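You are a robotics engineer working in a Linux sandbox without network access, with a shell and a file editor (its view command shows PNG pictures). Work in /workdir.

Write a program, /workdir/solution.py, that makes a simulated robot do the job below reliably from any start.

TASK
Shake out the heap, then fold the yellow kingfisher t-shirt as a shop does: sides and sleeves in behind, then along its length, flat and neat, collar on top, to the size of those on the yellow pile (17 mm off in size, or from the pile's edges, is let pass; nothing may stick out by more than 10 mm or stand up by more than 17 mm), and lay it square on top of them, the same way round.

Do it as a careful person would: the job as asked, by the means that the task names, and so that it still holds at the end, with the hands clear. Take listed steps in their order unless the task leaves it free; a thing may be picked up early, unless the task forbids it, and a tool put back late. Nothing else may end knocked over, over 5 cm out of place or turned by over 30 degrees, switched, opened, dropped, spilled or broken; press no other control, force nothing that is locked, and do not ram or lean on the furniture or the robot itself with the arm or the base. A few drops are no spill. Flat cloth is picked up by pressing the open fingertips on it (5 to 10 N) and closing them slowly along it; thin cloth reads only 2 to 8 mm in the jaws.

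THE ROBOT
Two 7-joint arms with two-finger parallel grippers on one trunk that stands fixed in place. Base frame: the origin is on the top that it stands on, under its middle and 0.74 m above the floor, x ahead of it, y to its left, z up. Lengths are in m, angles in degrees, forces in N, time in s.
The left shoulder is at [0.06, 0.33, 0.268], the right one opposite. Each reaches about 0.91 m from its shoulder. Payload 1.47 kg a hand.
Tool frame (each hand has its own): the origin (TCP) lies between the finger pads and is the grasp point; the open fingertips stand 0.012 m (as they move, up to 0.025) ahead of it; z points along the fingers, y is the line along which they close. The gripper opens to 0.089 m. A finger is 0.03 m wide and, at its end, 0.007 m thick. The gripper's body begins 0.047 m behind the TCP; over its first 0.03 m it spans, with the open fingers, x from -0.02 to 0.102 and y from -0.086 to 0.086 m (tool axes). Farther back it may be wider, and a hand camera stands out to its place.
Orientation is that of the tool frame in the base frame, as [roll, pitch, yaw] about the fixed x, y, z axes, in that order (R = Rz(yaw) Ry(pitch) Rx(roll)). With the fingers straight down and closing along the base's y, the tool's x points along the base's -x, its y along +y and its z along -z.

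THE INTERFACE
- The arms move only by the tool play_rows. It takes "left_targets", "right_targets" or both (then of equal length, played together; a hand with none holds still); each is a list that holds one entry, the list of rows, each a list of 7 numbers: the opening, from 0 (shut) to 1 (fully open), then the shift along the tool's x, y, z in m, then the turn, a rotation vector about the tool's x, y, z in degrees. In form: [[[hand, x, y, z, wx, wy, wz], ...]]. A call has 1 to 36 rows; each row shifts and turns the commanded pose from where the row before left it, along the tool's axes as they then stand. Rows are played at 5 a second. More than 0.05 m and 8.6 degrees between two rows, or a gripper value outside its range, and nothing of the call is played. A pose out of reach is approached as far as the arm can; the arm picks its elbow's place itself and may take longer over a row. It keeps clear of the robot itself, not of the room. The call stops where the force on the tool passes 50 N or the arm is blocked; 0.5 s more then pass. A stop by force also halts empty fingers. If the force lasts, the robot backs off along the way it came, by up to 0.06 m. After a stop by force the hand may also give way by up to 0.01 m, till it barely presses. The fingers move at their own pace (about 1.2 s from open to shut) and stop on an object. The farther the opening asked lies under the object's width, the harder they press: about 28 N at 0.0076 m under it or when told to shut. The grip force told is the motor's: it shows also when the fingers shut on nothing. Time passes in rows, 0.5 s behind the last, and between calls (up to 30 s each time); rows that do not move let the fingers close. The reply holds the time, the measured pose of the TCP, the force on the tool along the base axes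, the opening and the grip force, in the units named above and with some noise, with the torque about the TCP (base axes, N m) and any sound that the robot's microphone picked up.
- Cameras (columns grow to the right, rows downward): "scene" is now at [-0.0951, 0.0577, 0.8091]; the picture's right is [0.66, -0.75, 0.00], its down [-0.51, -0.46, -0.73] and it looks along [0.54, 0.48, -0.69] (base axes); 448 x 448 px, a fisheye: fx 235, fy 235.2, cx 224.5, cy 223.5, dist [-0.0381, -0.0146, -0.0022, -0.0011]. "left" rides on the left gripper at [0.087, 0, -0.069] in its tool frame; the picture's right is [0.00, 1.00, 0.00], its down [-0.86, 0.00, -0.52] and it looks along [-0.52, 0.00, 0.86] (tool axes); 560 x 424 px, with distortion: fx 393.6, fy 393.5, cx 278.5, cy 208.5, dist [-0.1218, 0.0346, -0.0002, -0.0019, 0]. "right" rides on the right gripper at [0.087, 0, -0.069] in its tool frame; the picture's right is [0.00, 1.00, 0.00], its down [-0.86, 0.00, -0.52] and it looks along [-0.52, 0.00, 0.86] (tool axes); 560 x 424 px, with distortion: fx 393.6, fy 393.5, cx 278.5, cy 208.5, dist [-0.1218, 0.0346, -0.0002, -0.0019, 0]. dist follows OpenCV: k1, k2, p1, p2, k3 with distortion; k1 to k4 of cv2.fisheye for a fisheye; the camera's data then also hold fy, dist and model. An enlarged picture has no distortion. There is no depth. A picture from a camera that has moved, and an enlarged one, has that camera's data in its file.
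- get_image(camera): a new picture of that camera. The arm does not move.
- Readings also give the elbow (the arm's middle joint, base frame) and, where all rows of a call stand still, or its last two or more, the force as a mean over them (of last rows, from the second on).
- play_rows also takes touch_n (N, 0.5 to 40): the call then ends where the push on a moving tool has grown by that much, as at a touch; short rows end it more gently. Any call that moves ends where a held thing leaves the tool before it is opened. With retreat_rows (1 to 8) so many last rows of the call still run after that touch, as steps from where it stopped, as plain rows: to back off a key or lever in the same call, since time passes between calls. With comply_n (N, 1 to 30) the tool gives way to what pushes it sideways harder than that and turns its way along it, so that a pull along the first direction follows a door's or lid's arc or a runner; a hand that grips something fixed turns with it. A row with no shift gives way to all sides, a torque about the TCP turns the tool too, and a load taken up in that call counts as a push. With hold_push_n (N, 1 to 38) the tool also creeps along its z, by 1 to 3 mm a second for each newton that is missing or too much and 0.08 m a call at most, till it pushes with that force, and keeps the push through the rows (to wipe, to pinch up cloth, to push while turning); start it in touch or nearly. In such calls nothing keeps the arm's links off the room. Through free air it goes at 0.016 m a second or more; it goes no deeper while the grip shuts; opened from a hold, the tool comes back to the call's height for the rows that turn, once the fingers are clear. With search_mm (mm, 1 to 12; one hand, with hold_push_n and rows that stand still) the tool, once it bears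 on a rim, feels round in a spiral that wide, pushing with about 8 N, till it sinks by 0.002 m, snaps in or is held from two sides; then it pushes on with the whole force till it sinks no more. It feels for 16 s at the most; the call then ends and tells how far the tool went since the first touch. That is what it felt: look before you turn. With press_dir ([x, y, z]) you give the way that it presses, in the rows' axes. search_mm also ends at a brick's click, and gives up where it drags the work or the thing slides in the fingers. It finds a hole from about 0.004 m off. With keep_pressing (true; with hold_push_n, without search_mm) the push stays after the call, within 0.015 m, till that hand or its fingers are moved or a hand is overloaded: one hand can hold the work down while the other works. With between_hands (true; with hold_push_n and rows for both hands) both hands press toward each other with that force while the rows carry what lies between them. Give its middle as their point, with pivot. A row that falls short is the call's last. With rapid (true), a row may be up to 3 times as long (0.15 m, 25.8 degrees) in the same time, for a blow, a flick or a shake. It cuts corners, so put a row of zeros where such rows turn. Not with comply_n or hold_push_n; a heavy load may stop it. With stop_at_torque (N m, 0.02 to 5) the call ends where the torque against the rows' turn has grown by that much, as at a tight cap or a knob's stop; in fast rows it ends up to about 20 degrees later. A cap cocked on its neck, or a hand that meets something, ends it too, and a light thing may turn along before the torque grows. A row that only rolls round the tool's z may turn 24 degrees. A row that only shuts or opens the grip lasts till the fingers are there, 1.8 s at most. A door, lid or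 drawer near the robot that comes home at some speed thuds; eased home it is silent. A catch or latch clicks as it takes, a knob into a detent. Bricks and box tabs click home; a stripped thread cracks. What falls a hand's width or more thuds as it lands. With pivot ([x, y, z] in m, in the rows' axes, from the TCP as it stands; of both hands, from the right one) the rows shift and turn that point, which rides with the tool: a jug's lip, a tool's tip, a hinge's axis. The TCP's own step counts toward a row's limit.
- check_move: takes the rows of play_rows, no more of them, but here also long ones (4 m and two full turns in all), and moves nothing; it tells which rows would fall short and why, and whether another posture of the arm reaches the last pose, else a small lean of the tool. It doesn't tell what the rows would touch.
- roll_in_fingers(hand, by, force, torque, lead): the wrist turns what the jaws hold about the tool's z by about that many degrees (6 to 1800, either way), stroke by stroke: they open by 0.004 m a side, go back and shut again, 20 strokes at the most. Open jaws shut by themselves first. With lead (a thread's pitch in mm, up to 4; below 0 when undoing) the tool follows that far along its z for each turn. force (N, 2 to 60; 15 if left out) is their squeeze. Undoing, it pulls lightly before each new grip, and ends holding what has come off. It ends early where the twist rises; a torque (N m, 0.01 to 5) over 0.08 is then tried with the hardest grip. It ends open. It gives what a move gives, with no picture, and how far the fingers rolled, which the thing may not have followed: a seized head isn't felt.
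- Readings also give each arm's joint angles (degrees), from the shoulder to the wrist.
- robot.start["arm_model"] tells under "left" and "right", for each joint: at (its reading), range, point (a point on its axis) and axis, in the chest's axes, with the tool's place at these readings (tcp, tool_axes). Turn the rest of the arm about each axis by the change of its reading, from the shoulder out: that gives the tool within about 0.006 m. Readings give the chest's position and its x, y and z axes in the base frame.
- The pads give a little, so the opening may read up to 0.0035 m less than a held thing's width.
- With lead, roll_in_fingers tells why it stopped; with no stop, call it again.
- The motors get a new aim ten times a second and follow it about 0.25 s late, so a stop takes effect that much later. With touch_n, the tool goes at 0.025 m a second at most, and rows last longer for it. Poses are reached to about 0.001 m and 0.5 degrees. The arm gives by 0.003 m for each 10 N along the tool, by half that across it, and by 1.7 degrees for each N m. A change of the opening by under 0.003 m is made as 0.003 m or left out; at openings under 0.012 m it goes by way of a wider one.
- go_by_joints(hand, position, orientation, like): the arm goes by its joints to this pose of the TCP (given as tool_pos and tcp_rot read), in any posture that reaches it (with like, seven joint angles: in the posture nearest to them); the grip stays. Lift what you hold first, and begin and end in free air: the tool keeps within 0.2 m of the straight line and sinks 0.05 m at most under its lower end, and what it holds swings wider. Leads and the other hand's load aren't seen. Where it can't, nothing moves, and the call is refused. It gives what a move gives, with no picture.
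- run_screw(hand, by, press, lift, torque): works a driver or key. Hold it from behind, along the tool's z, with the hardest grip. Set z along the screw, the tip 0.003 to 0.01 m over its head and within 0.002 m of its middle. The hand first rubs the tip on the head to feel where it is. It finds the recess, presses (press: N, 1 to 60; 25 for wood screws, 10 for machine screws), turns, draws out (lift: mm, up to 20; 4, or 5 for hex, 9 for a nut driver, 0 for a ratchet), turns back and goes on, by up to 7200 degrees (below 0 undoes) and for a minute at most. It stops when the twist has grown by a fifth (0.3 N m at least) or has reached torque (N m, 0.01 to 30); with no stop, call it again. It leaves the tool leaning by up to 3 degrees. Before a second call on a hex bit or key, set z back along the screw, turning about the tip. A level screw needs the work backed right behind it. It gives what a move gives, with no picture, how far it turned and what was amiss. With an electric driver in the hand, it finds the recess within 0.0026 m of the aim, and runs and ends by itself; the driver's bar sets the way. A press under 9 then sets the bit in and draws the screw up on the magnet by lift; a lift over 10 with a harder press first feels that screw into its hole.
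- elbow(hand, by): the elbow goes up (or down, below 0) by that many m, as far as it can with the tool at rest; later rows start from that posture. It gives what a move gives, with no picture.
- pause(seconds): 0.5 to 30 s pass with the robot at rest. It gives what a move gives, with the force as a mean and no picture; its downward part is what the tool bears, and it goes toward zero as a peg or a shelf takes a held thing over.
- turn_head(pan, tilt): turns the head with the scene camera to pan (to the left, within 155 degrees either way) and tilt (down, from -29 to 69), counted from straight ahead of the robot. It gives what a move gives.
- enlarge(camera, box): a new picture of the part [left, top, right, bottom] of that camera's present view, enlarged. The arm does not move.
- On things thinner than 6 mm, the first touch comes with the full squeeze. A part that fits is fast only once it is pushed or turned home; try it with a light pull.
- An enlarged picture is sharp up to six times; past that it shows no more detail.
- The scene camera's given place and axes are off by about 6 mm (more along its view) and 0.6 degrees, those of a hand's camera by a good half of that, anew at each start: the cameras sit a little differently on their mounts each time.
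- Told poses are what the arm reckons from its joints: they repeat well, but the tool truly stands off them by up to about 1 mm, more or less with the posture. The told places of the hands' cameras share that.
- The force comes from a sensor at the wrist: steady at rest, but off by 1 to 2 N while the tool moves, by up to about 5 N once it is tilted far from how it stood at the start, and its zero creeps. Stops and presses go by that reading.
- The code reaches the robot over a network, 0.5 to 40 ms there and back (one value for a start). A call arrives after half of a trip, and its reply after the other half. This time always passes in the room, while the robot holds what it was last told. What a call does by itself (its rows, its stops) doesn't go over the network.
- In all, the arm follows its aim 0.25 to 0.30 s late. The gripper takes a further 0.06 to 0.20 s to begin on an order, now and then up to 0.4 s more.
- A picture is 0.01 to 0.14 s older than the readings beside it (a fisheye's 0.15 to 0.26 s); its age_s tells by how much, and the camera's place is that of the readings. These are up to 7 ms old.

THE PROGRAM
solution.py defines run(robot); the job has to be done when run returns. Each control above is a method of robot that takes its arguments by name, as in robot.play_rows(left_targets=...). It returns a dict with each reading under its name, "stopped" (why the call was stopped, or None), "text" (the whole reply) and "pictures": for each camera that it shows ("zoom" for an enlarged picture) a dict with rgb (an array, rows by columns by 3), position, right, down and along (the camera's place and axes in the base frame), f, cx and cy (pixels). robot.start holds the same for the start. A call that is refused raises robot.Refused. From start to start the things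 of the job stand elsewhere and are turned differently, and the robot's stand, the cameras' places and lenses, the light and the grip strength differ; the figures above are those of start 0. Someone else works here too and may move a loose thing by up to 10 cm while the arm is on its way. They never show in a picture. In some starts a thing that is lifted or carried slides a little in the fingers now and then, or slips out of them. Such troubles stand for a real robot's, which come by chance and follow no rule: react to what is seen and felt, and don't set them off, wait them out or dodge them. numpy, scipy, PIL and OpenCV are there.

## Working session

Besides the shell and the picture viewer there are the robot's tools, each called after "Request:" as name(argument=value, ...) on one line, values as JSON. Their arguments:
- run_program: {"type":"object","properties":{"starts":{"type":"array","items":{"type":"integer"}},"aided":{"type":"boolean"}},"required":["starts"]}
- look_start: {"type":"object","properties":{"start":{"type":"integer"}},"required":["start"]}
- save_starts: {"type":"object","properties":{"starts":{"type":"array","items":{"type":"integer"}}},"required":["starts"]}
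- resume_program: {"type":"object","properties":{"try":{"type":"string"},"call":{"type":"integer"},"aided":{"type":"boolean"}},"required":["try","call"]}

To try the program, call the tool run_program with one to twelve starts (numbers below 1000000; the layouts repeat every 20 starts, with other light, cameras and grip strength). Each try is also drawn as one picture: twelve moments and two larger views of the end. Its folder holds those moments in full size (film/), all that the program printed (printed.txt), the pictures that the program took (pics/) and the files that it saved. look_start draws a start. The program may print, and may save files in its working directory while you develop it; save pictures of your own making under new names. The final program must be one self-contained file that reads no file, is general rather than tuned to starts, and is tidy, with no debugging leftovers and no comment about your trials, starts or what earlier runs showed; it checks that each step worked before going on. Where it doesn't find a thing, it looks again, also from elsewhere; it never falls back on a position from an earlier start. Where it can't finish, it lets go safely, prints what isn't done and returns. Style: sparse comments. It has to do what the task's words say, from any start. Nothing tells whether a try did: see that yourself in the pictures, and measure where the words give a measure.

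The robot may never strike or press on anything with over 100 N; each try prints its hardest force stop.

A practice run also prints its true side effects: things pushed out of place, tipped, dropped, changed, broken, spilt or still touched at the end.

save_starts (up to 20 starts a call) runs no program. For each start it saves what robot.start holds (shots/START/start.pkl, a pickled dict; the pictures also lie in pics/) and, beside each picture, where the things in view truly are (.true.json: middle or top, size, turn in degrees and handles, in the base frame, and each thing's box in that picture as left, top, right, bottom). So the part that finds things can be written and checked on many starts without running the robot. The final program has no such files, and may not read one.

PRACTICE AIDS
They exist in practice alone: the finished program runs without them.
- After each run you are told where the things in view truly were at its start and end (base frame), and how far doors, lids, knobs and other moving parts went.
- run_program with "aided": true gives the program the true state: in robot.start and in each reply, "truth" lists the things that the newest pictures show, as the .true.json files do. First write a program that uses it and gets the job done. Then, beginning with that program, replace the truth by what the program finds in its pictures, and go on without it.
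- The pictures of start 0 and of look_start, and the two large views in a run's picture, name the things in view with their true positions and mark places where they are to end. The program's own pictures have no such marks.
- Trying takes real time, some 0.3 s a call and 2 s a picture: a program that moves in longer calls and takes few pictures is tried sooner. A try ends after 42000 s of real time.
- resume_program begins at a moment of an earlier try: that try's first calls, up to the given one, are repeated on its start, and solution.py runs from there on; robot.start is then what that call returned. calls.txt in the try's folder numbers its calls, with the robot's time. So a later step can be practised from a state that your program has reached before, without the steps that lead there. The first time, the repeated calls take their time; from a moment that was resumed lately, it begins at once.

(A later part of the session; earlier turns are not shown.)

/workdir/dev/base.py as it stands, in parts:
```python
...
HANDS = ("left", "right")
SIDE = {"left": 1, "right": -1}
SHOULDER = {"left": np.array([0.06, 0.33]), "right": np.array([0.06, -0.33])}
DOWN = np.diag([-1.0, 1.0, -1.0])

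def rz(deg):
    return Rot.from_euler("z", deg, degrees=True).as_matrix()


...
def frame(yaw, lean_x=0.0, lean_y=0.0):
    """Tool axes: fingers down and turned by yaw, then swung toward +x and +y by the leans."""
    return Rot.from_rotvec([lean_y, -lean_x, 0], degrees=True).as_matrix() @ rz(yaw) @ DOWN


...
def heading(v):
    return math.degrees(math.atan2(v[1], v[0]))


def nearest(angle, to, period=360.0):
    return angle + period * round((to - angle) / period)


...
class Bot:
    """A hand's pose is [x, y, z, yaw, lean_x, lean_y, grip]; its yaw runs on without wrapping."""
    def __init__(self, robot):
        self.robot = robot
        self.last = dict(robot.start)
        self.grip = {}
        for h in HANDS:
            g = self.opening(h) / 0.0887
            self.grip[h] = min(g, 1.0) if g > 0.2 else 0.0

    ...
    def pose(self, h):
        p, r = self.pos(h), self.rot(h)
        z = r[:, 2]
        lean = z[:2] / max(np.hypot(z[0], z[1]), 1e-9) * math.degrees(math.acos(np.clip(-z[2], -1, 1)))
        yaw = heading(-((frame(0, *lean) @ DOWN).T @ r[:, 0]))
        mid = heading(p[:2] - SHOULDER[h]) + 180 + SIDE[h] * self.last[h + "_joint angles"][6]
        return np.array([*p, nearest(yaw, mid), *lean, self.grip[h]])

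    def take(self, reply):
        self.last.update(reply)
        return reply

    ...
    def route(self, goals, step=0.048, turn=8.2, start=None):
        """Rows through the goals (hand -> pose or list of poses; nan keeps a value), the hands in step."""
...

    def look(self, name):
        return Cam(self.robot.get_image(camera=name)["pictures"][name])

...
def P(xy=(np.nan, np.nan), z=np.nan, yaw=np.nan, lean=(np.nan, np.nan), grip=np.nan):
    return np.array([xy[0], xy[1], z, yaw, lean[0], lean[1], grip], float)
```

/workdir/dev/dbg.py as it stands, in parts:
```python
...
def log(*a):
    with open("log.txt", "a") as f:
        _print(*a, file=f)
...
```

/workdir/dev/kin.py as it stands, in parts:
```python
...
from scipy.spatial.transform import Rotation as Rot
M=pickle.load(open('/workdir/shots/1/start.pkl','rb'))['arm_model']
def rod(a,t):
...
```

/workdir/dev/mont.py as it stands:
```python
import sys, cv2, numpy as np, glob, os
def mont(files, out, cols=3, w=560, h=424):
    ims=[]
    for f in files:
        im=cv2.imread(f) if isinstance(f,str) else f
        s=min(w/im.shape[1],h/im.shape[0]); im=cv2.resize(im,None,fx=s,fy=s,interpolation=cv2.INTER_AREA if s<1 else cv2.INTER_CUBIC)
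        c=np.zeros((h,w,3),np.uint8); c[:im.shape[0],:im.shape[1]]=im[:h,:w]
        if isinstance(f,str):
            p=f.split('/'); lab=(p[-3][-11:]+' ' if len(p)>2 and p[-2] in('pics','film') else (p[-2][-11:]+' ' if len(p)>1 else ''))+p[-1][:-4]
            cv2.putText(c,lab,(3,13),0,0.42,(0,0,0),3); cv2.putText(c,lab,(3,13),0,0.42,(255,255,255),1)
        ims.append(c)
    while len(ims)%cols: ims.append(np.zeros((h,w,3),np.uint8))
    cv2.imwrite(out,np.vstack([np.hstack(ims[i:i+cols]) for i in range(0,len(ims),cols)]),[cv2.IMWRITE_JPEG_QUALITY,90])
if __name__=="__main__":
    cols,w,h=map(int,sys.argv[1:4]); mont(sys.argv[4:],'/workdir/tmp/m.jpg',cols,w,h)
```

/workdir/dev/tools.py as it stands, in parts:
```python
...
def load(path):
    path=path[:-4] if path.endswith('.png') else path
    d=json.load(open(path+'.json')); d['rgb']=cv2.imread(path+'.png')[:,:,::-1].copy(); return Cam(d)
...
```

Request:
resume_program(try="runs/006_start0", call=45, aided=true)

```text
start 0: the program ran to its end; ended at 111 s after 33 calls; force stops 0; side effects: none; picture: runs/008_start0/film.png
truly, at the start (base frame, m): yellow kingfisher t-shirt middle [0.281, 0.093, 0.032], its own corners (two of the hem, then the upper outer ends) [[0.285, 0.014, 0.001], [0.276, 0.086, 0.001], [0.379, 0.142, 0.001], [0.204, 0.038, 0.001]], the middle of its top edge [0.303, 0.177, 0.005], 21% lying open; folded yellow t-shirt middle [0.368, 0.393, 0.043], turned 86.0 degrees; folded yellow t-shirt middle [0.358, 0.394, 0.022], turned 84.0 degrees; shirt ware board middle [0.363, 0.389, 0.006], turned 85.0 degrees
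truly, at the end (base frame, m): yellow kingfisher t-shirt middle [0.316, -0.012, 0.009], its own corners (two of the hem, then the upper outer ends) [[0.103, -0.081, 0.022], [0.151, 0.104, 0.002], [0.441, 0.089, 0.011], [0.42, -0.059, 0.013]], the middle of its top edge [0.505, -0.034, 0.004], 61% lying open; folded yellow t-shirt middle [0.368, 0.393, 0.043], turned 86.0 degrees; folded yellow t-shirt middle [0.358, 0.394, 0.022], turned 84.0 degrees; shirt ware board middle [0.363, 0.389, 0.006], turned 85.0 degrees
```

```bash
cd /workdir; grep -v "^    T" runs/008_start0/log.txt | cut -c1-170 | tail -n +4;  python3 dev/mont.py 4 460 350 $(ls runs/008_start0/pics/*.png | tail -16)
```

```text
## off t=70.0 real=3 
    l [0.3305, 0.1511, 0.1501] [180.0, -0.0, 0.0] F [-0.2, -0.2, 0.3] op 0.0357 0.1 elb -0.03 [0.0, -26.3, 33.2, 151.8, 17.9, 52.3, 19.0]
    r [0.3583, -0.2007, 0.1501] [180.0, -0.0, 0.0] F [0.2, 0.0, 0.1] op 0.0428 0.0 elb -0.0111 [4.9, -23.3, 18.5, 152.3, 9.4, 50.4, 16.2]
## above t=73.4 real=9 
    l [0.1182, -0.156, 0.0448] [176.0, -0.0, -0.0] F [-0.2, -0.5, 0.2] op 0.0326 0.0 elb 0.188 [34.0, 31.5, 50.7, 122.0, -36.5, 42.8, 104.6]
    r [0.4141, -0.215, 0.0443] [176.0, -0.0, -0.0] F [0.1, 0.1, 0.2] op 0.0313 0.0 elb 0.126 [0.3, 3.2, 17.5, 149.0, -2.1, 28.0, 23.3]
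## pressed t=75.1 real=26 
    l [0.1186, -0.1579, 0.0275] [176.0, -0.0, -0.0] F [-0.2, -0.3, 4.3] op 0.0309 0.4 elb 0.1922 
    r [0.4155, -0.2157, 0.0283] [176.0, 0.0, 0.0] F [-1.7, -0.6, 6.2] op 0.0313 0.2 elb 0.142 
## shut t=77.9 real=64 
    l [0.1194, -0.1427, 0.0276] [176.0, 0.0, -1.0] F [-0.3, -1.4, 3.9] op 0.0041 28.3 elb 0.1881 
    r [0.4173, -0.2015, 0.0295] [176.0, 0.0, 0.0] F [0.5, -2.0, 6.8] op 0.0068 11.2 elb 0.1457 
## folded t=80.6 real=102 
    l [0.1251, -0.062, 0.0434] [176.0, -3.0, -40.0] F [-0.4, -0.2, 0.3] op 0.0041 28.9 elb 0.1619 
    r [0.4253, -0.0465, 0.0401] [176.0, -3.0, -40.0] F [0.6, -0.9, 0.6] op 0.0048 28.0 elb 0.242 
## opened t=81.8 real=115 
    l [0.1252, -0.061, 0.0434] [176.0, -3.0, -40.0] F [-0.3, -0.1, 0.2] op 0.036 0.0 elb 0.1621 
    r [0.4253, -0.0447, 0.0404] [176.0, -3.0, -40.0] F [0.2, -0.8, 0.9] op 0.036 0.0 elb 0.2419 
## look t=89.5 real=133 
    l [0.4211, 0.4178, 0.3013] [176.0, 0.0, -0.0] F [-0.4, -0.2, 0.1] op 0.036 0.1 elb 0.061 [80.7, -66.6, -54.5, 120.5, -50.6, 104.8, 30.0]
    r [0.2611, -0.0316, 0.5205] [180.0, 31.0, 0.0] F [-0.5, -1.0, -0.4] op 0.0887 0.1 elb -0.106 [3.3, -41.9, 37.7, 102.1, 5.8, 87.7, 39.6]
## above t=96.2 real=146 
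    l [0.4457, 0.1391, 0.0453] [266.0, 0.0, -0.0] F [-0.2, -0.2, 0.2] op 0.032 0.1 elb 0.2139 [139.5, -29.2, -114.3, 134.5, -43.0, 40.8, 143.2]
    r [0.143, 0.1271, 0.0448] [266.0, 0.0, -0.0] F [-0.1, -0.2, -0.3] op 0.0303 0.0 elb 0.1449 [42.5, 20.9, 36.8, 129.0, -21.6, 35.9, 9.4]
## pressed t=97.9 real=161 
    l [0.4454, 0.1366, 0.0283] [266.0, -0.0, -0.0] F [-0.8, 0.3, 7.3] op 0.0316 0.8 elb 0.2269 
    r [0.1441, 0.1286, 0.0275] [266.0, 0.0, 0.0] F [0.8, 0.1, 3.8] op 0.0309 0.4 elb 0.1519 
## shut t=100.2 real=193 
    l [0.4316, 0.137, 0.029] [266.0, 0.0, -0.0] F [1.5, -0.1, 6.7] op 0.0044 28.1 elb 0.2179 
    r [0.1576, 0.1283, 0.0274] [266.0, 0.0, -0.0] F [-1.2, -0.4, 3.9] op 0.0031 11.2 elb 0.1559 
## folded t=103.1 real=229 
    l [0.4209, 0.0319, 0.1215] [266.0, 2.0, 34.0] F [0.0, -0.4, -0.1] op 0.0044 28.1 elb 0.336 [175.3, -68.0, -93.8, 96.3, -71.0, 118.2, 175.2]
    r [0.1541, 0.049, 0.0935] [266.0, 2.0, 36.0] F [-0.1, 0.2, -0.3] op 0.0031 11.4 elb 0.296 [-36.9, 60.7, 90.4, 159.6, -111.9, 36.6, 56.8]
## opened t=104.4 real=240 
    l [0.4218, 0.0317, 0.121] [266.0, 2.0, 34.0] F [-0.4, -0.4, 0.0] op 0.0354 0.1 elb 0.336 
    r [0.1541, 0.047, 0.0934] [266.0, 2.0, 36.0] F [-0.4, 0.4, 0.0] op 0.0354 0.0 elb 0.295 
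## look t=110.8 real=248 
    l [0.42, 0.4202, 0.2993] [180.0, -0.0, -0.0] F [-0.2, -0.3, 0.3] op 0.0354 0.0 elb 0.1729 [105.7, -94.5, -41.3, 117.0, -67.2, 134.4, 50.2]
    r [0.2592, -0.0314, 0.5208] [180.0, 31.0, 0.0] F [-0.3, -1.1, -0.2] op 0.0887 0.1 elb 0.106 [-70.9, 27.7, 161.2, 99.0, -41.5, 104.3, 80.9]
```

View /workdir/tmp/m.jpg

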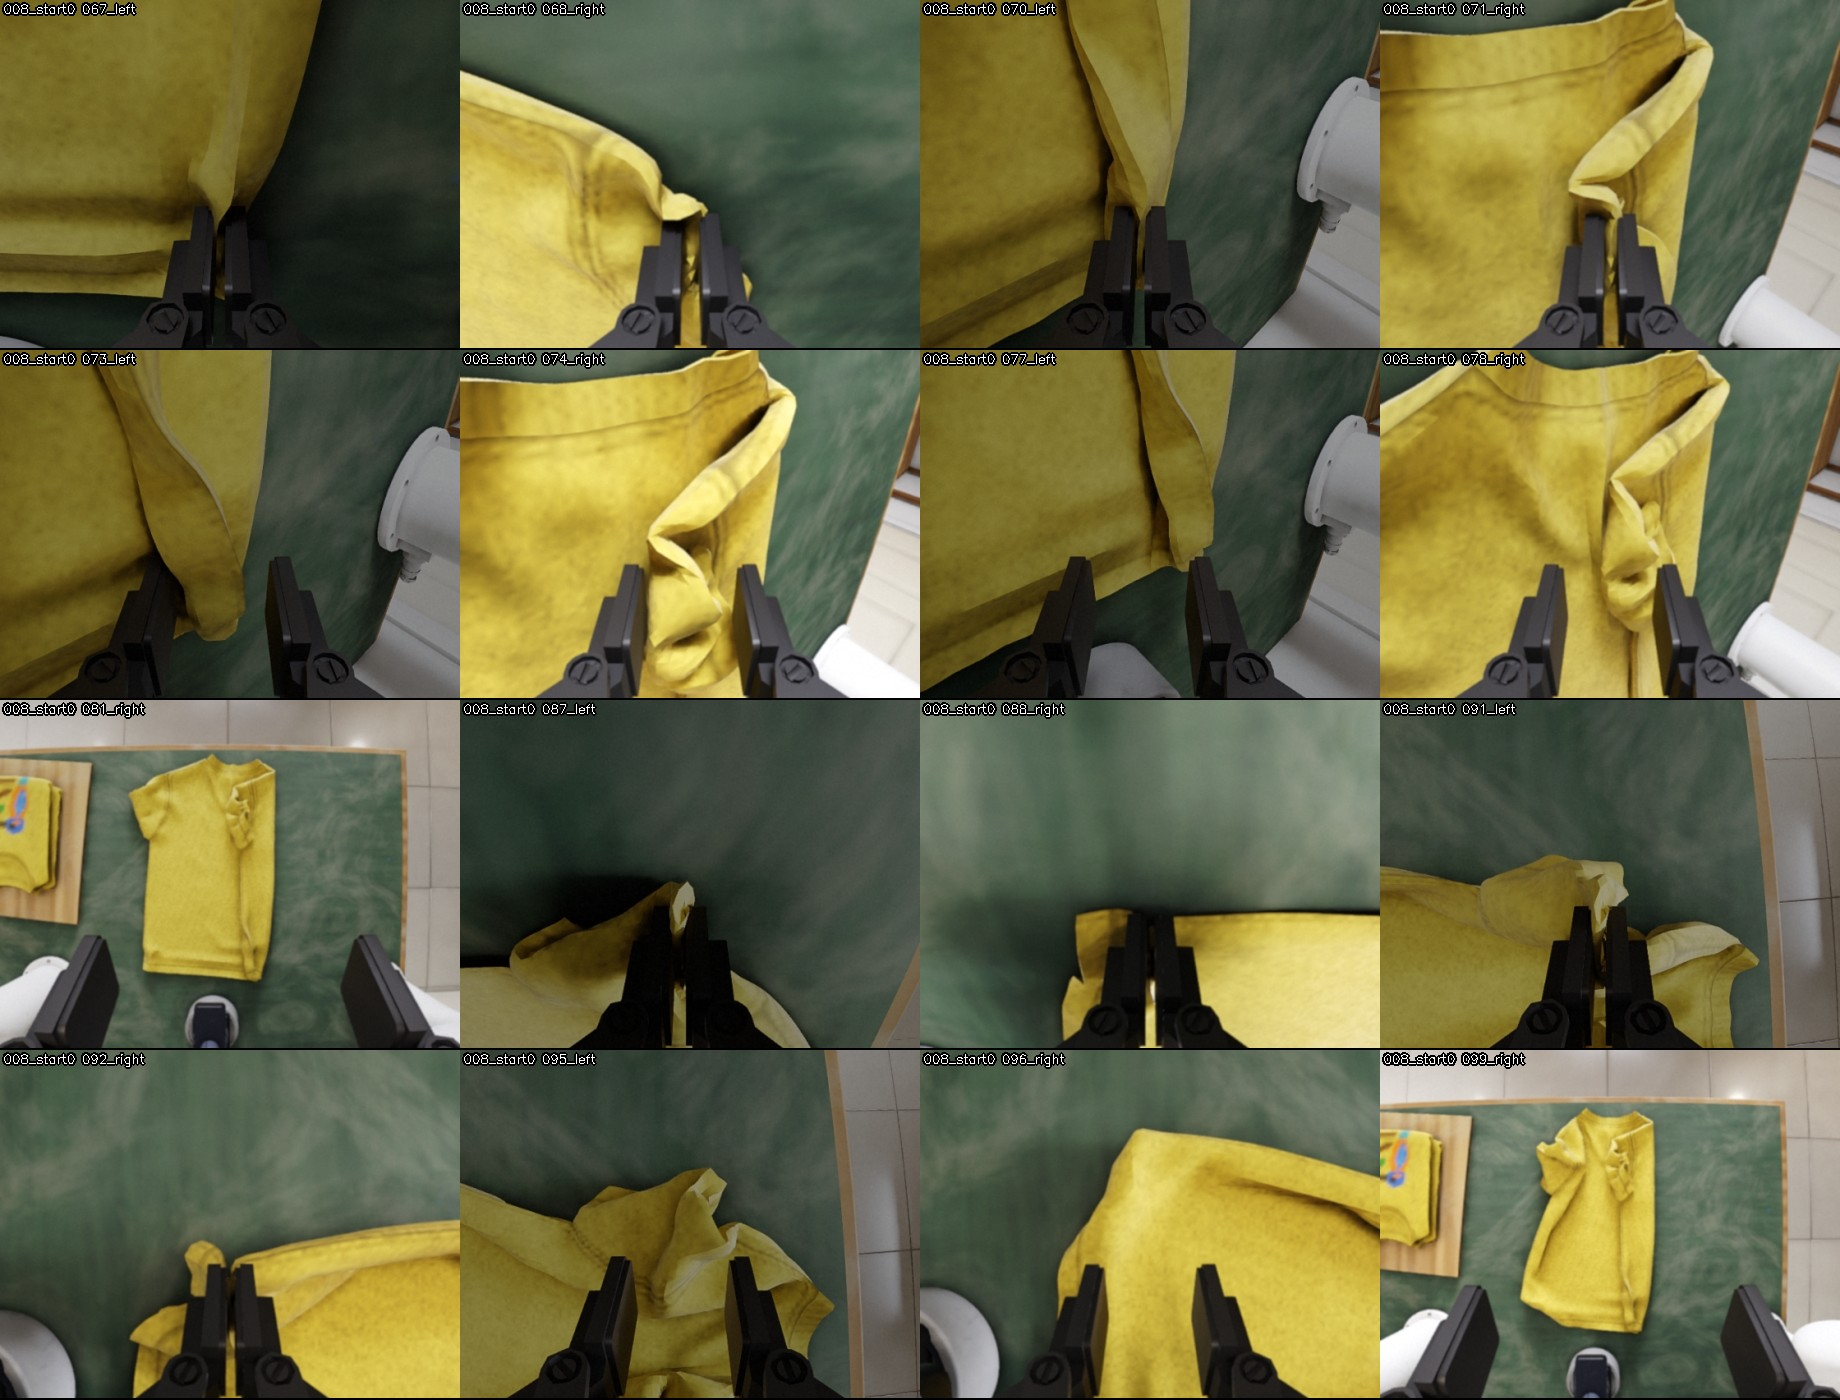

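```bash
cd /workdir
python3 - <<'EOF'
import sys; sys.path.insert(0,'/workdir/dev')
from tools import *; from kin import *
def track(h,q,poses,W=np.ones(7),n=40):
    q=np.array(q,float)
    for a,b in zip(poses,poses[1:]):
        a=np.array(a,float);b=np.array(b,float)
        for t in np.arange(1,n+1)/n:
            g=a+(b-a)*t
            for _ in range(2):
                pc,Rc,P_,A=fk(h,q,True); e=np.r_[g[:3]-pc,Rot.from_matrix(frame(*g[3:6])@Rc.T).as_rotvec()]
                J=np.vstack([np.cross(A,pc-P_).T,A.T])*W; q+=np.degrees(W*(J.T@np.linalg.solve(J@J.T+1e-6*np.eye(6),e)))
    return q.round(1)
print(track('right',[-14.7,-21.1,.5,126.1,.2,75,-14.2],[[.42,-.42,.3,180,0,0],[.193,.028,.14,135,0,0]]),'true [-6.6, -33.1, 72.7, 140.4, 38.5, 57.3, 84.6]')
print(track('left',[-15.8,-21.1,1.4,126,.7,75,-14.8],[[.42,.42,.3,180,0,0],[.377,.148,.2,225,0,0]]),'true [-9.1, -22.8, 36.3, 140.0, 15.3, 59.6, 61.9]')
print(track('left',[80.7,-66.6,-54.5,120.5,-50.6,104.8,30.0],[[.42,.418,.3,176,0,0],[.45,.25,.2,270,0,0],[.4457,.139,.12,266,0,0],[.4457,.139,.045,266,0,0]]),'true [139.5, -29.2, -114.3, 134.5, -43.0, 40.8, 143.2]')
print(track('right',[3.3,-41.9,37.7,102.1,5.8,87.7,39.6],[[.26,-.03,.52,180,31,0],[.25,0,.2,270,0,0],[.143,.127,.12,266,0,0],[.143,.127,.045,266,0,0]]),'true [42.5, 20.9, 36.8, 129.0, -21.6, 35.9, 9.4]')
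print(track('right',[42.5, 20.9, 36.8, 129.0, -21.6, 35.9, 9.4],[[.143,.127,.045,266,0,0],[.157,.128,.027,266,0,0],[.154,.049,.09,266,2,36]]),'true [-36.9, 60.7, 90.4, 159.6, -111.9, 36.6, 56.8]')
print(track('left',[0.0, -26.3, 33.2, 151.8, 17.9, 52.3, 19.0],[[.33,.15,.15,180,0,0],[.25,-.05,.15,180,0,0],[.118,-.156,.12,176,0,0],[.118,-.156,.045,176,0,0]]),'true [34.0, 31.5, 50.7, 122.0, -36.5, 42.8, 104.6]')
EOF
```

```text
[ -6.9 -33.6  73.1 140.4  38.9  57.4  84.5] true [-6.6, -33.1, 72.7, 140.4, 38.5, 57.3, 84.6]
[-10.2 -23.1  37.1 139.8  15.9  59.9  61.6] true [-9.1, -22.8, 36.3, 140.0, 15.3, 59.6, 61.9]
[ 139.3  -29.7 -114.1  134.4  -43.2   41.3  143.4] true [139.5, -29.2, -114.3, 134.5, -43.0, 40.8, 143.2]
[ 42.7  20.8  36.7 129.  -21.3  35.9   9. ] true [42.5, 20.9, 36.8, 129.0, -21.6, 35.9, 9.4]
[-36.5  11.6 106.7 170.6  -0.8 -21.6 -18.1] true [-36.9, 60.7, 90.4, 159.6, -111.9, 36.6, 56.8]
[ 34.9  30.9  49.7 122.2 -35.5  42.4 104. ] true [34.0, 31.5, 50.7, 122.0, -36.5, 42.8, 104.6]
```

```bash
cd /workdir
cat > dev/arm.py <<'EOF'


class Arm:
    """Kinematics of one arm, for many postures at once."""

    RADII = np.array([.07, .07, .06, .06, .06, .055, .05, .05, .05, .05, .05, .05, .05, .045, .03, .025])

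    def __init__(self, hand, model, chest):
        self.hand = hand
        self.at = np.array(model["at"], float)
        self.range = np.array(model["range"], float)
        self.point = np.array(model["point"], float) + chest
        self.axis = np.array(model["axis"], float)
        self.axis /= np.linalg.norm(self.axis, axis=1, keepdims=True)
        self.tcp = np.array(model["tcp"], float) + chest
        self.tool = np.array(model["tool_axes"], float).T

    def forward(self, q):
        n = len(q)
        turns = Rot.from_rotvec((np.radians(q - self.at)[..., None] * self.axis).reshape(-1, 3))
        turns = turns.as_matrix().reshape(n, 7, 3, 3)
        r, t = np.tile(np.eye(3), (n, 1, 1)), np.zeros((n, 3))
        points, axes = [], []
        for i in range(7):
            points.append(r @ self.point[i] + t)
            axes.append(r @ self.axis[i])
            r = r @ turns[:, i]
            t = points[-1] - r @ self.point[i]
        return r @ self.tcp + t, r @ self.tool, np.stack(points, 1), np.stack(axes, 1)

    def toward(self, q, pos, rot, steps, free=1.0):
        for _ in range(steps):
            p, r, points, axes = self.forward(q)
            err = np.c_[pos - p, Rot.from_matrix(rot @ r.transpose(0, 2, 1)).as_rotvec()]
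            jt = np.concatenate([np.cross(axes, p[:, None] - points), axes], 2) * np.reshape(free, (-1, 1))
            dq = (jt @ np.linalg.solve(jt.transpose(0, 2, 1) @ jt + 1e-5 * np.eye(6), err[..., None]))[..., 0]
            q = q + np.degrees(dq / np.maximum(1, np.abs(dq).max(1, keepdims=True) / 0.3))
        return q, np.linalg.norm(err[:, :3], axis=1) + 0.2 * np.linalg.norm(err[:, 3:], axis=1)

    def postures(self, pose, yaws, twists):
        s, az = SIDE[self.hand], heading(pose[:2] - SHOULDER[self.hand])
        q = np.array([[-s * az - t, -10, t, 125, 0, 60, s * (y - az - 180)] for y, t in zip(yaws, twists)])
        rot = np.array([frame(y, *pose[4:6]) for y in yaws])
        return self.toward(q, pose[:3], rot, 25, [1, 1, 0, 1, 1, 1, 1])[0]

    def balls(self, q):
        p, r, j, _ = self.forward(q)
        z = r[:, :, 2]
        upper = [j[:, 1] + t * (j[:, 3] - j[:, 1]) for t in (0, .33, .66, 1)]
        fore = [j[:, 3] + t * (j[:, 5] - j[:, 3]) for t in (.25, .5, .75, 1)]
        hand = [p - d * z for d in (.27, .23, .19, .15, .11, .07, .02)]
        return np.stack(upper + fore + hand + [p + r @ [.087, 0, -.069]], 1)

    def follow(self, q, rows, flips):
        """Least room (m) that each posture has left along the rows, and where its links pass."""
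        room, track = np.full(len(q), 1.0), []
        spin = np.array([rz(-f) for f in flips])
        for row in rows:
            q, miss = self.toward(q, row[:3], frame(*row[3:6]) @ spin, 3)
            c = self.balls(q)
            joints = np.minimum(q - self.range[:, 0], self.range[:, 1] - q).min(1)
            base = np.linalg.norm(c[:, 8:, :2] - SHOULDER[self.hand], axis=2) - self.RADII[8:] - 0.07
            room = np.min([
                room, 0.1 - 10 * miss, 0.002 * (joints - 4), 0.003 * (q[:, 3] - 22), 0.003 * (np.abs(q[:, 5]) - 6),
                c[:, 3, 0] - WALL_X, c[:, 3, 2] - 0.3, c[:, -1, 2] - 0.02, base.min(1),
                (np.linalg.norm(c[:, 2:, :2], axis=2) - self.RADII[2:]).min(1) - 0.04], 0)
            track.append(c)
        return room, np.stack(track, 1)
EOF
cat > dev/stage.py <<'EOF'


def choose_postures(arms, rows, flips):
    """Start posture and half turn of the wrist for each hand that leave most room along the rows."""
    options = {}
    for h, path in rows.items():
        mid = heading(path[0][:2] - SHOULDER[h]) + 180
        turns = sorted({nearest(path[0][3] + f, mid) - path[0][3] for f in flips})
        turn, twist = np.array([(f, t) for f in turns for t in (-50, -25, 0, 25, 50, 75)], float).T
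        q = arms[h].postures(path[0], path[0][3] + turn, twist)
        room, track = arms[h].follow(q, path, turn)
        options[h] = (q, turn, room, track, 1e-4 * np.abs(twist - 10) + 3e-5 * np.abs(q[:, 6]))
    if len(rows) == 1:
        (h, (q, turn, room, _, cost)), = options.items()
        i = int(np.argmax(np.minimum(room, 0.04) - cost))
        return {h: (q[i], turn[i])}, room[i]
    a, b = options["left"], options["right"]
    room = np.minimum(a[2][:, None], b[2][None])
    for i in range(len(a[0])):
        gap = np.linalg.norm(a[3][i][None, :, :, None] - b[3][:, :, None], axis=-1) - Arm.RADII[:, None] - Arm.RADII
        room[i] = np.minimum(room[i], gap.min((1, 2, 3)))
    each = np.minimum(a[2], 0.04)[:, None] + np.minimum(b[2], 0.04)[None]
    i, j = np.unravel_index(np.argmax(np.minimum(room, 0.03) + 0.5 * each - a[4][:, None] - b[4][None]), room.shape)
    return {"left": (a[0][i], a[1][i]), "right": (b[0][j], b[1][j])}, room[i, j]
EOF
python3 - <<'EOF'
s=open('/workdir/dev/base.py').read()
s=s.replace('DOWN = np.diag','WALL_X = -0.12\nTIP = 0.025\nDOWN = np.diag',1)
s=s.replace('''        self.grip = {}
''','''        chest = np.array(self.last["chest position"], float)
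        self.arms = {h: Arm(h, self.last.get("arm_model", MODEL)[h], chest) for h in HANDS}
        self.grip = {}
''')
s=s.replace('''    def look(self, name):''','''    def jump(self, h, pose, q):
        angles = Rot.from_matrix(frame(*pose[3:6])).as_euler("xyz", degrees=True)
        return self.take(self.robot.go_by_joints(hand=h, position=pose[:3].tolist(), orientation=angles.tolist(),
                                                 like=np.asarray(q, float).tolist()))

    def plan(self, goals, flips=(0, 180)):
        goals = {h: np.array(g, float) for h, g in goals.items()}
        rows = self.route(goals, 0.04, 10, start={h: g[0] for h, g in goals.items()})
        rows = {h: [goals[h][0]] + r for h, r in rows.items()}
        return choose_postures(self.arms, rows, flips)

    def stage(self, goals, flips=(0, 180)):
        """Goes to the first of the goals in postures that suit them all."""
        choice, room = self.plan(goals, flips)
        log("stage room %.3f" % room, {h: (q.round().tolist(), t) for h, (q, t) in choice.items()})
        for h, (q, turn) in choice.items():
            self.jump(h, np.array(goals[h][0]) + np.eye(7)[3] * turn, q)
        return room

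    def park(self):
        for h in HANDS:
            self.jump(h, P([0.40, 0.47 * SIDE[h]], 0.3, 180, (0, 0)), [-22, -20, 0, 125, 0, 75, -22])

    def look(self, name):''')
open('/workdir/dev/base.py','w').write(s)
import pickle
M=pickle.load(open('/workdir/shots/1/start.pkl','rb'))['arm_model']
open('/workdir/dev/dbg.py','a').write('MODEL = %r\n'%M)
EOF
cat > dev/mk.sh <<'EOF'
#!/bin/sh
cd /workdir; cat dev/base.py dev/arm.py dev/stage.py dev/dbg.py "$@" > solution.py; python3 -m py_compile solution.py
EOF
cat > dev/fake.py <<'EOF'
import pickle, importlib.util, sys
def sol():
    sp=importlib.util.spec_from_file_location('sol','/workdir/solution.py'); m=importlib.util.module_from_spec(sp); sp.loader.exec_module(m); m.log=print; return m
class R:
    start=pickle.load(open('/workdir/shots/1/start.pkl','rb'))
EOF
dev/mk.sh; python3 - <<'EOF'
import sys,time; sys.path.insert(0,'/workdir/dev')
from fake import *
m=sol(); globals().update(vars(m)); b=Bot(R)
def t(name,g,**k):
    t0=time.time(); c,room=b.plan(g,**k); print(name,'room %.3f'%room,{h:(q.round().astype(int).tolist(),int(f)) for h,(q,f) in c.items()},'%.2fs'%(time.time()-t0))
for lean in (0,20,30,40):
  for s,hem,sl in ((-1,'left','right'),(1,'right','left')):
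    t(f'side {s} lean {lean}',{hem:[P([.135,-.02+s*.155],.13,180,(0,0),.3),P(z=.025),P([.135,-.02+s*.09],.09),P([.135,-.02+s*.04],.04,lean=(0,s*lean)),P([.135,-.02],.08)],sl:[P([.43,-.02+s*.235],.13,180+s*-30,(0,0),.3),P(z=.025),P([.43,-.02+s*.09],.15),P([.43,-.02-s*.04],.04,180+s*30,lean=(0,s*lean)),P([.43,-.02-s*.08],.08)]})
for x0,lx in ((.12,0),(.15,0),(.2,0),(.15,-20),(.2,-20),(.25,0)):
    t(f'shoulder lay {x0} {lx}',{h:[P([.48,-.02+SIDE[h]*.13],.13,90,(0,0),.3),P(z=.025),P(z=.2),P([.35,-.02+SIDE[h]*.13],.5),P([x0,-.02+SIDE[h]*.13],.48,lean=(lx,0)),P([.5,-.02+SIDE[h]*.13],.04,lean=(-20,0))] for h in HANDS})
for x0,lx in ((.13,-30),(.13,-40),(.13,0),(.16,0),(.2,0)):
    t(f'hem lay {x0} {lx}',{h:[P([.3,-.02+SIDE[h]*.15],.13,180,(0,0),.3),P(z=.025),P([.45,-.02+SIDE[h]*.15],.5),P([.6,-.02+SIDE[h]*.15],.3),P([.5,-.02+SIDE[h]*.15],.07),P([x0,-.02+SIDE[h]*.15],.05,lean=(lx,0))] for h in HANDS})
for x0,lx in ((.23,0),(.23,20),(.23,35),(.28,35),(.13,0)):
    t(f'len fold {x0} {lx}',{h:[P([.5,-.02+SIDE[h]*.075],.13,90,(0,0),.3),P(z=.025),P([.62,-.02+SIDE[h]*.075],.06),P([x0+.2,-.02+SIDE[h]*.075],.22),P([x0,-.02+SIDE[h]*.075],.05,lean=(lx,0))] for h in HANDS})
for px,py in ((.33,.39),(.34,.43),(.37,.39)):
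  for ln in (0,25,45):
    t(f'carry {px} {py} {ln}',{h:[P([.28,-.02+SIDE[h]*.09],.13,180,(0,-SIDE[h]*ln),.3),P(z=.025),P([.4,-.02+SIDE[h]*.09],.25),P([px+.1,py+SIDE[h]*.09],.25,lean=(0,-ln if h=='left' else max(ln,35))),P([px-.055,py+SIDE[h]*.09],.085,lean=(0,-SIDE[h]*ln))] for h in HANDS})
EOF
```

```text
side -1 lean 0 room 0.035 {'left': ([58, 16, 25, 116, -9, 50, 88], 0), 'right': ([11, -9, 0, 144, 0, 45, -19], 0)} 0.09s
side 1 lean 0 room 0.034 {'left': ([17, -7, 0, 142, 0, 45, -13], 0), 'right': ([32, 12, 50, 125, -12, 48, 90], 0)} 0.08s
side -1 lean 20 room 0.013 {'left': ([17, 40, 75, 113, -44, 63, 112], 0), 'right': ([11, -9, 0, 144, 0, 45, -19], 0)} 0.08s
side 1 lean 20 room -0.018 {'left': ([17, -7, 0, 142, 0, 45, -13], 0), 'right': ([81, 8, 0, 125, 0, 47, 81], 0)} 0.08s
side -1 lean 30 room -0.017 {'left': ([17, 40, 75, 113, -44, 63, -68], -180), 'right': ([11, -9, 0, 144, 0, 45, -19], 0)} 0.09s
side 1 lean 30 room -0.014 {'left': ([17, -7, 0, 142, 0, 45, -13], 0), 'right': ([105, 8, -25, 125, 5, 48, 77], 0)} 0.09s
side -1 lean 40 room -0.013 {'left': ([35, 21, 50, 115, -21, 52, 96], 0), 'right': ([11, -9, 0, 144, 0, 45, -19], 0)} 0.10s
side 1 lean 40 room -0.017 {'left': ([17, -7, 0, 142, 0, 45, -13], 0), 'right': ([56, 8, 25, 125, -5, 48, 84], 0)} 0.09s
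shoulder lay 0.12 0 room 0.036 {'left': ([28, 8, 0, 124, 0, 48, -62], 0), 'right': ([48, 6, -25, 128, 3, 47, -69], 180)} 0.17s
shoulder lay 0.15 0 room 0.036 {'left': ([28, 8, 0, 124, 0, 48, -62], 0), 'right': ([48, 6, -25, 128, 3, 47, -69], 180)} 0.17s
shoulder lay 0.2 0 room 0.036 {'left': ([28, 8, 0, 124, 0, 48, -62], 0), 'right': ([23, 5, 0, 128, 0, 47, -67], 180)} 0.15s
shoulder lay 0.15 -20 room 0.036 {'left': ([28, 8, 0, 124, 0, 48, -62], 0), 'right': ([23, 5, 0, 128, 0, 47, -67], 180)} 0.17s
shoulder lay 0.2 -20 room 0.036 {'left': ([28, 8, 0, 124, 0, 48, -62], 0), 'right': ([23, 5, 0, 128, 0, 47, -67], 180)} 0.16s
shoulder lay 0.25 0 room 0.036 {'left': ([28, 8, 0, 124, 0, 48, -62], 0), 'right': ([23, 5, 0, 128, 0, 47, -67], 180)} 0.14s
hem lay 0.13 -30 room 0.019 {'left': ([16, -25, 25, 156, 14, 47, 29], 0), 'right': ([-15, -42, 50, 158, 37, 57, 4], 0)} 0.17s
hem lay 0.13 -40 room 0.026 {'left': ([40, -23, 0, 157, 0, 46, 40], 0), 'right': ([-15, -42, 50, 158, 37, 57, 4], 0)} 0.18s
hem lay 0.13 0 room -0.017 {'left': ([16, -25, 25, 156, 14, 47, 29], 0), 'right': ([10, -31, 25, 160, 17, 49, 21], 0)} 0.17s
hem lay 0.16 0 room -0.012 {'left': ([16, -25, 25, 156, 14, 47, 29], 0), 'right': ([10, -31, 25, 160, 17, 49, 21], 0)} 0.16s
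hem lay 0.2 0 room -0.003 {'left': ([-9, -34, 50, 155, 32, 53, 15], 0), 'right': ([10, -31, 25, 160, 17, 49, 21], 0)} 0.18s
len fold 0.23 0 room 0.029 {'left': ([32, 16, 0, 114, 0, 50, 122], 180), 'right': ([-19, 19, 50, 118, -18, 51, 131], 0)} 0.09s
len fold 0.23 20 room 0.014 {'left': ([-14, 23, 50, 113, -22, 53, 138], 180), 'right': ([-19, 19, 50, 118, -18, 51, 131], 0)} 0.09s
len fold 0.23 35 room -0.007 {'left': ([32, 16, 0, 114, 0, 50, -58], 0), 'right': ([4, 13, 25, 119, -7, 49, 124], 0)} 0.09s
len fold 0.28 35 room -0.026 {'left': ([32, 16, 0, 114, 0, 50, -58], 0), 'right': ([28, 12, 0, 119, 0, 49, -62], 180)} 0.09s
len fold 0.13 0 room 0.011 {'left': ([9, 17, 25, 114, -9, 51, 129], 180), 'right': ([4, 13, 25, 119, -7, 49, 124], 0)} 0.10s
carry 0.33 0.39 0 room 0.020 {'left': ([50, -17, 0, 151, 0, 45, 50], 0), 'right': ([45, -23, 0, 157, 0, 46, 45], 0)} 0.12s
carry 0.33 0.39 25 room 0.019 {'left': ([20, -28, 25, 163, 54, 37, 1], 0), 'right': ([13, -35, 25, 167, 54, 44, -5], 0)} 0.11s
carry 0.33 0.39 45 room 0.007 {'left': ([36, -26, 0, 168, 79, 35, -31], 0), 'right': ([50, -35, -25, 173, 58, 30, -23], 0)} 0.12s
carry 0.34 0.43 0 room 0.031 {'left': ([50, -17, 0, 151, 0, 45, 50], 0), 'right': ([45, -23, 0, 157, 0, 46, 45], 0)} 0.12s
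carry 0.34 0.43 25 room 0.019 {'left': ([20, -28, 25, 163, 54, 37, 1], 0), 'right': ([13, -35, 25, 167, 54, 44, -5], 0)} 0.12s
carry 0.34 0.43 45 room 0.007 {'left': ([36, -26, 0, 168, 79, 35, -31], 0), 'right': ([50, -35, -25, 173, 58, 30, -23], 0)} 0.12s
carry 0.37 0.39 0 room 0.031 {'left': ([50, -17, 0, 151, 0, 45, 50], 0), 'right': ([45, -23, 0, 157, 0, 46, 45], 0)} 0.12s
carry 0.37 0.39 25 room 0.019 {'left': ([20, -28, 25, 163, 54, 37, 1], 0), 'right': ([13, -35, 25, 167, 54, 44, -5], 0)} 0.12s
carry 0.37 0.39 45 room 0.007 {'left': ([36, -26, 0, 168, 79, 35, -31], 0), 'right': ([50, -35, -25, 173, 58, 30, -23], 0)} 0.12s
```

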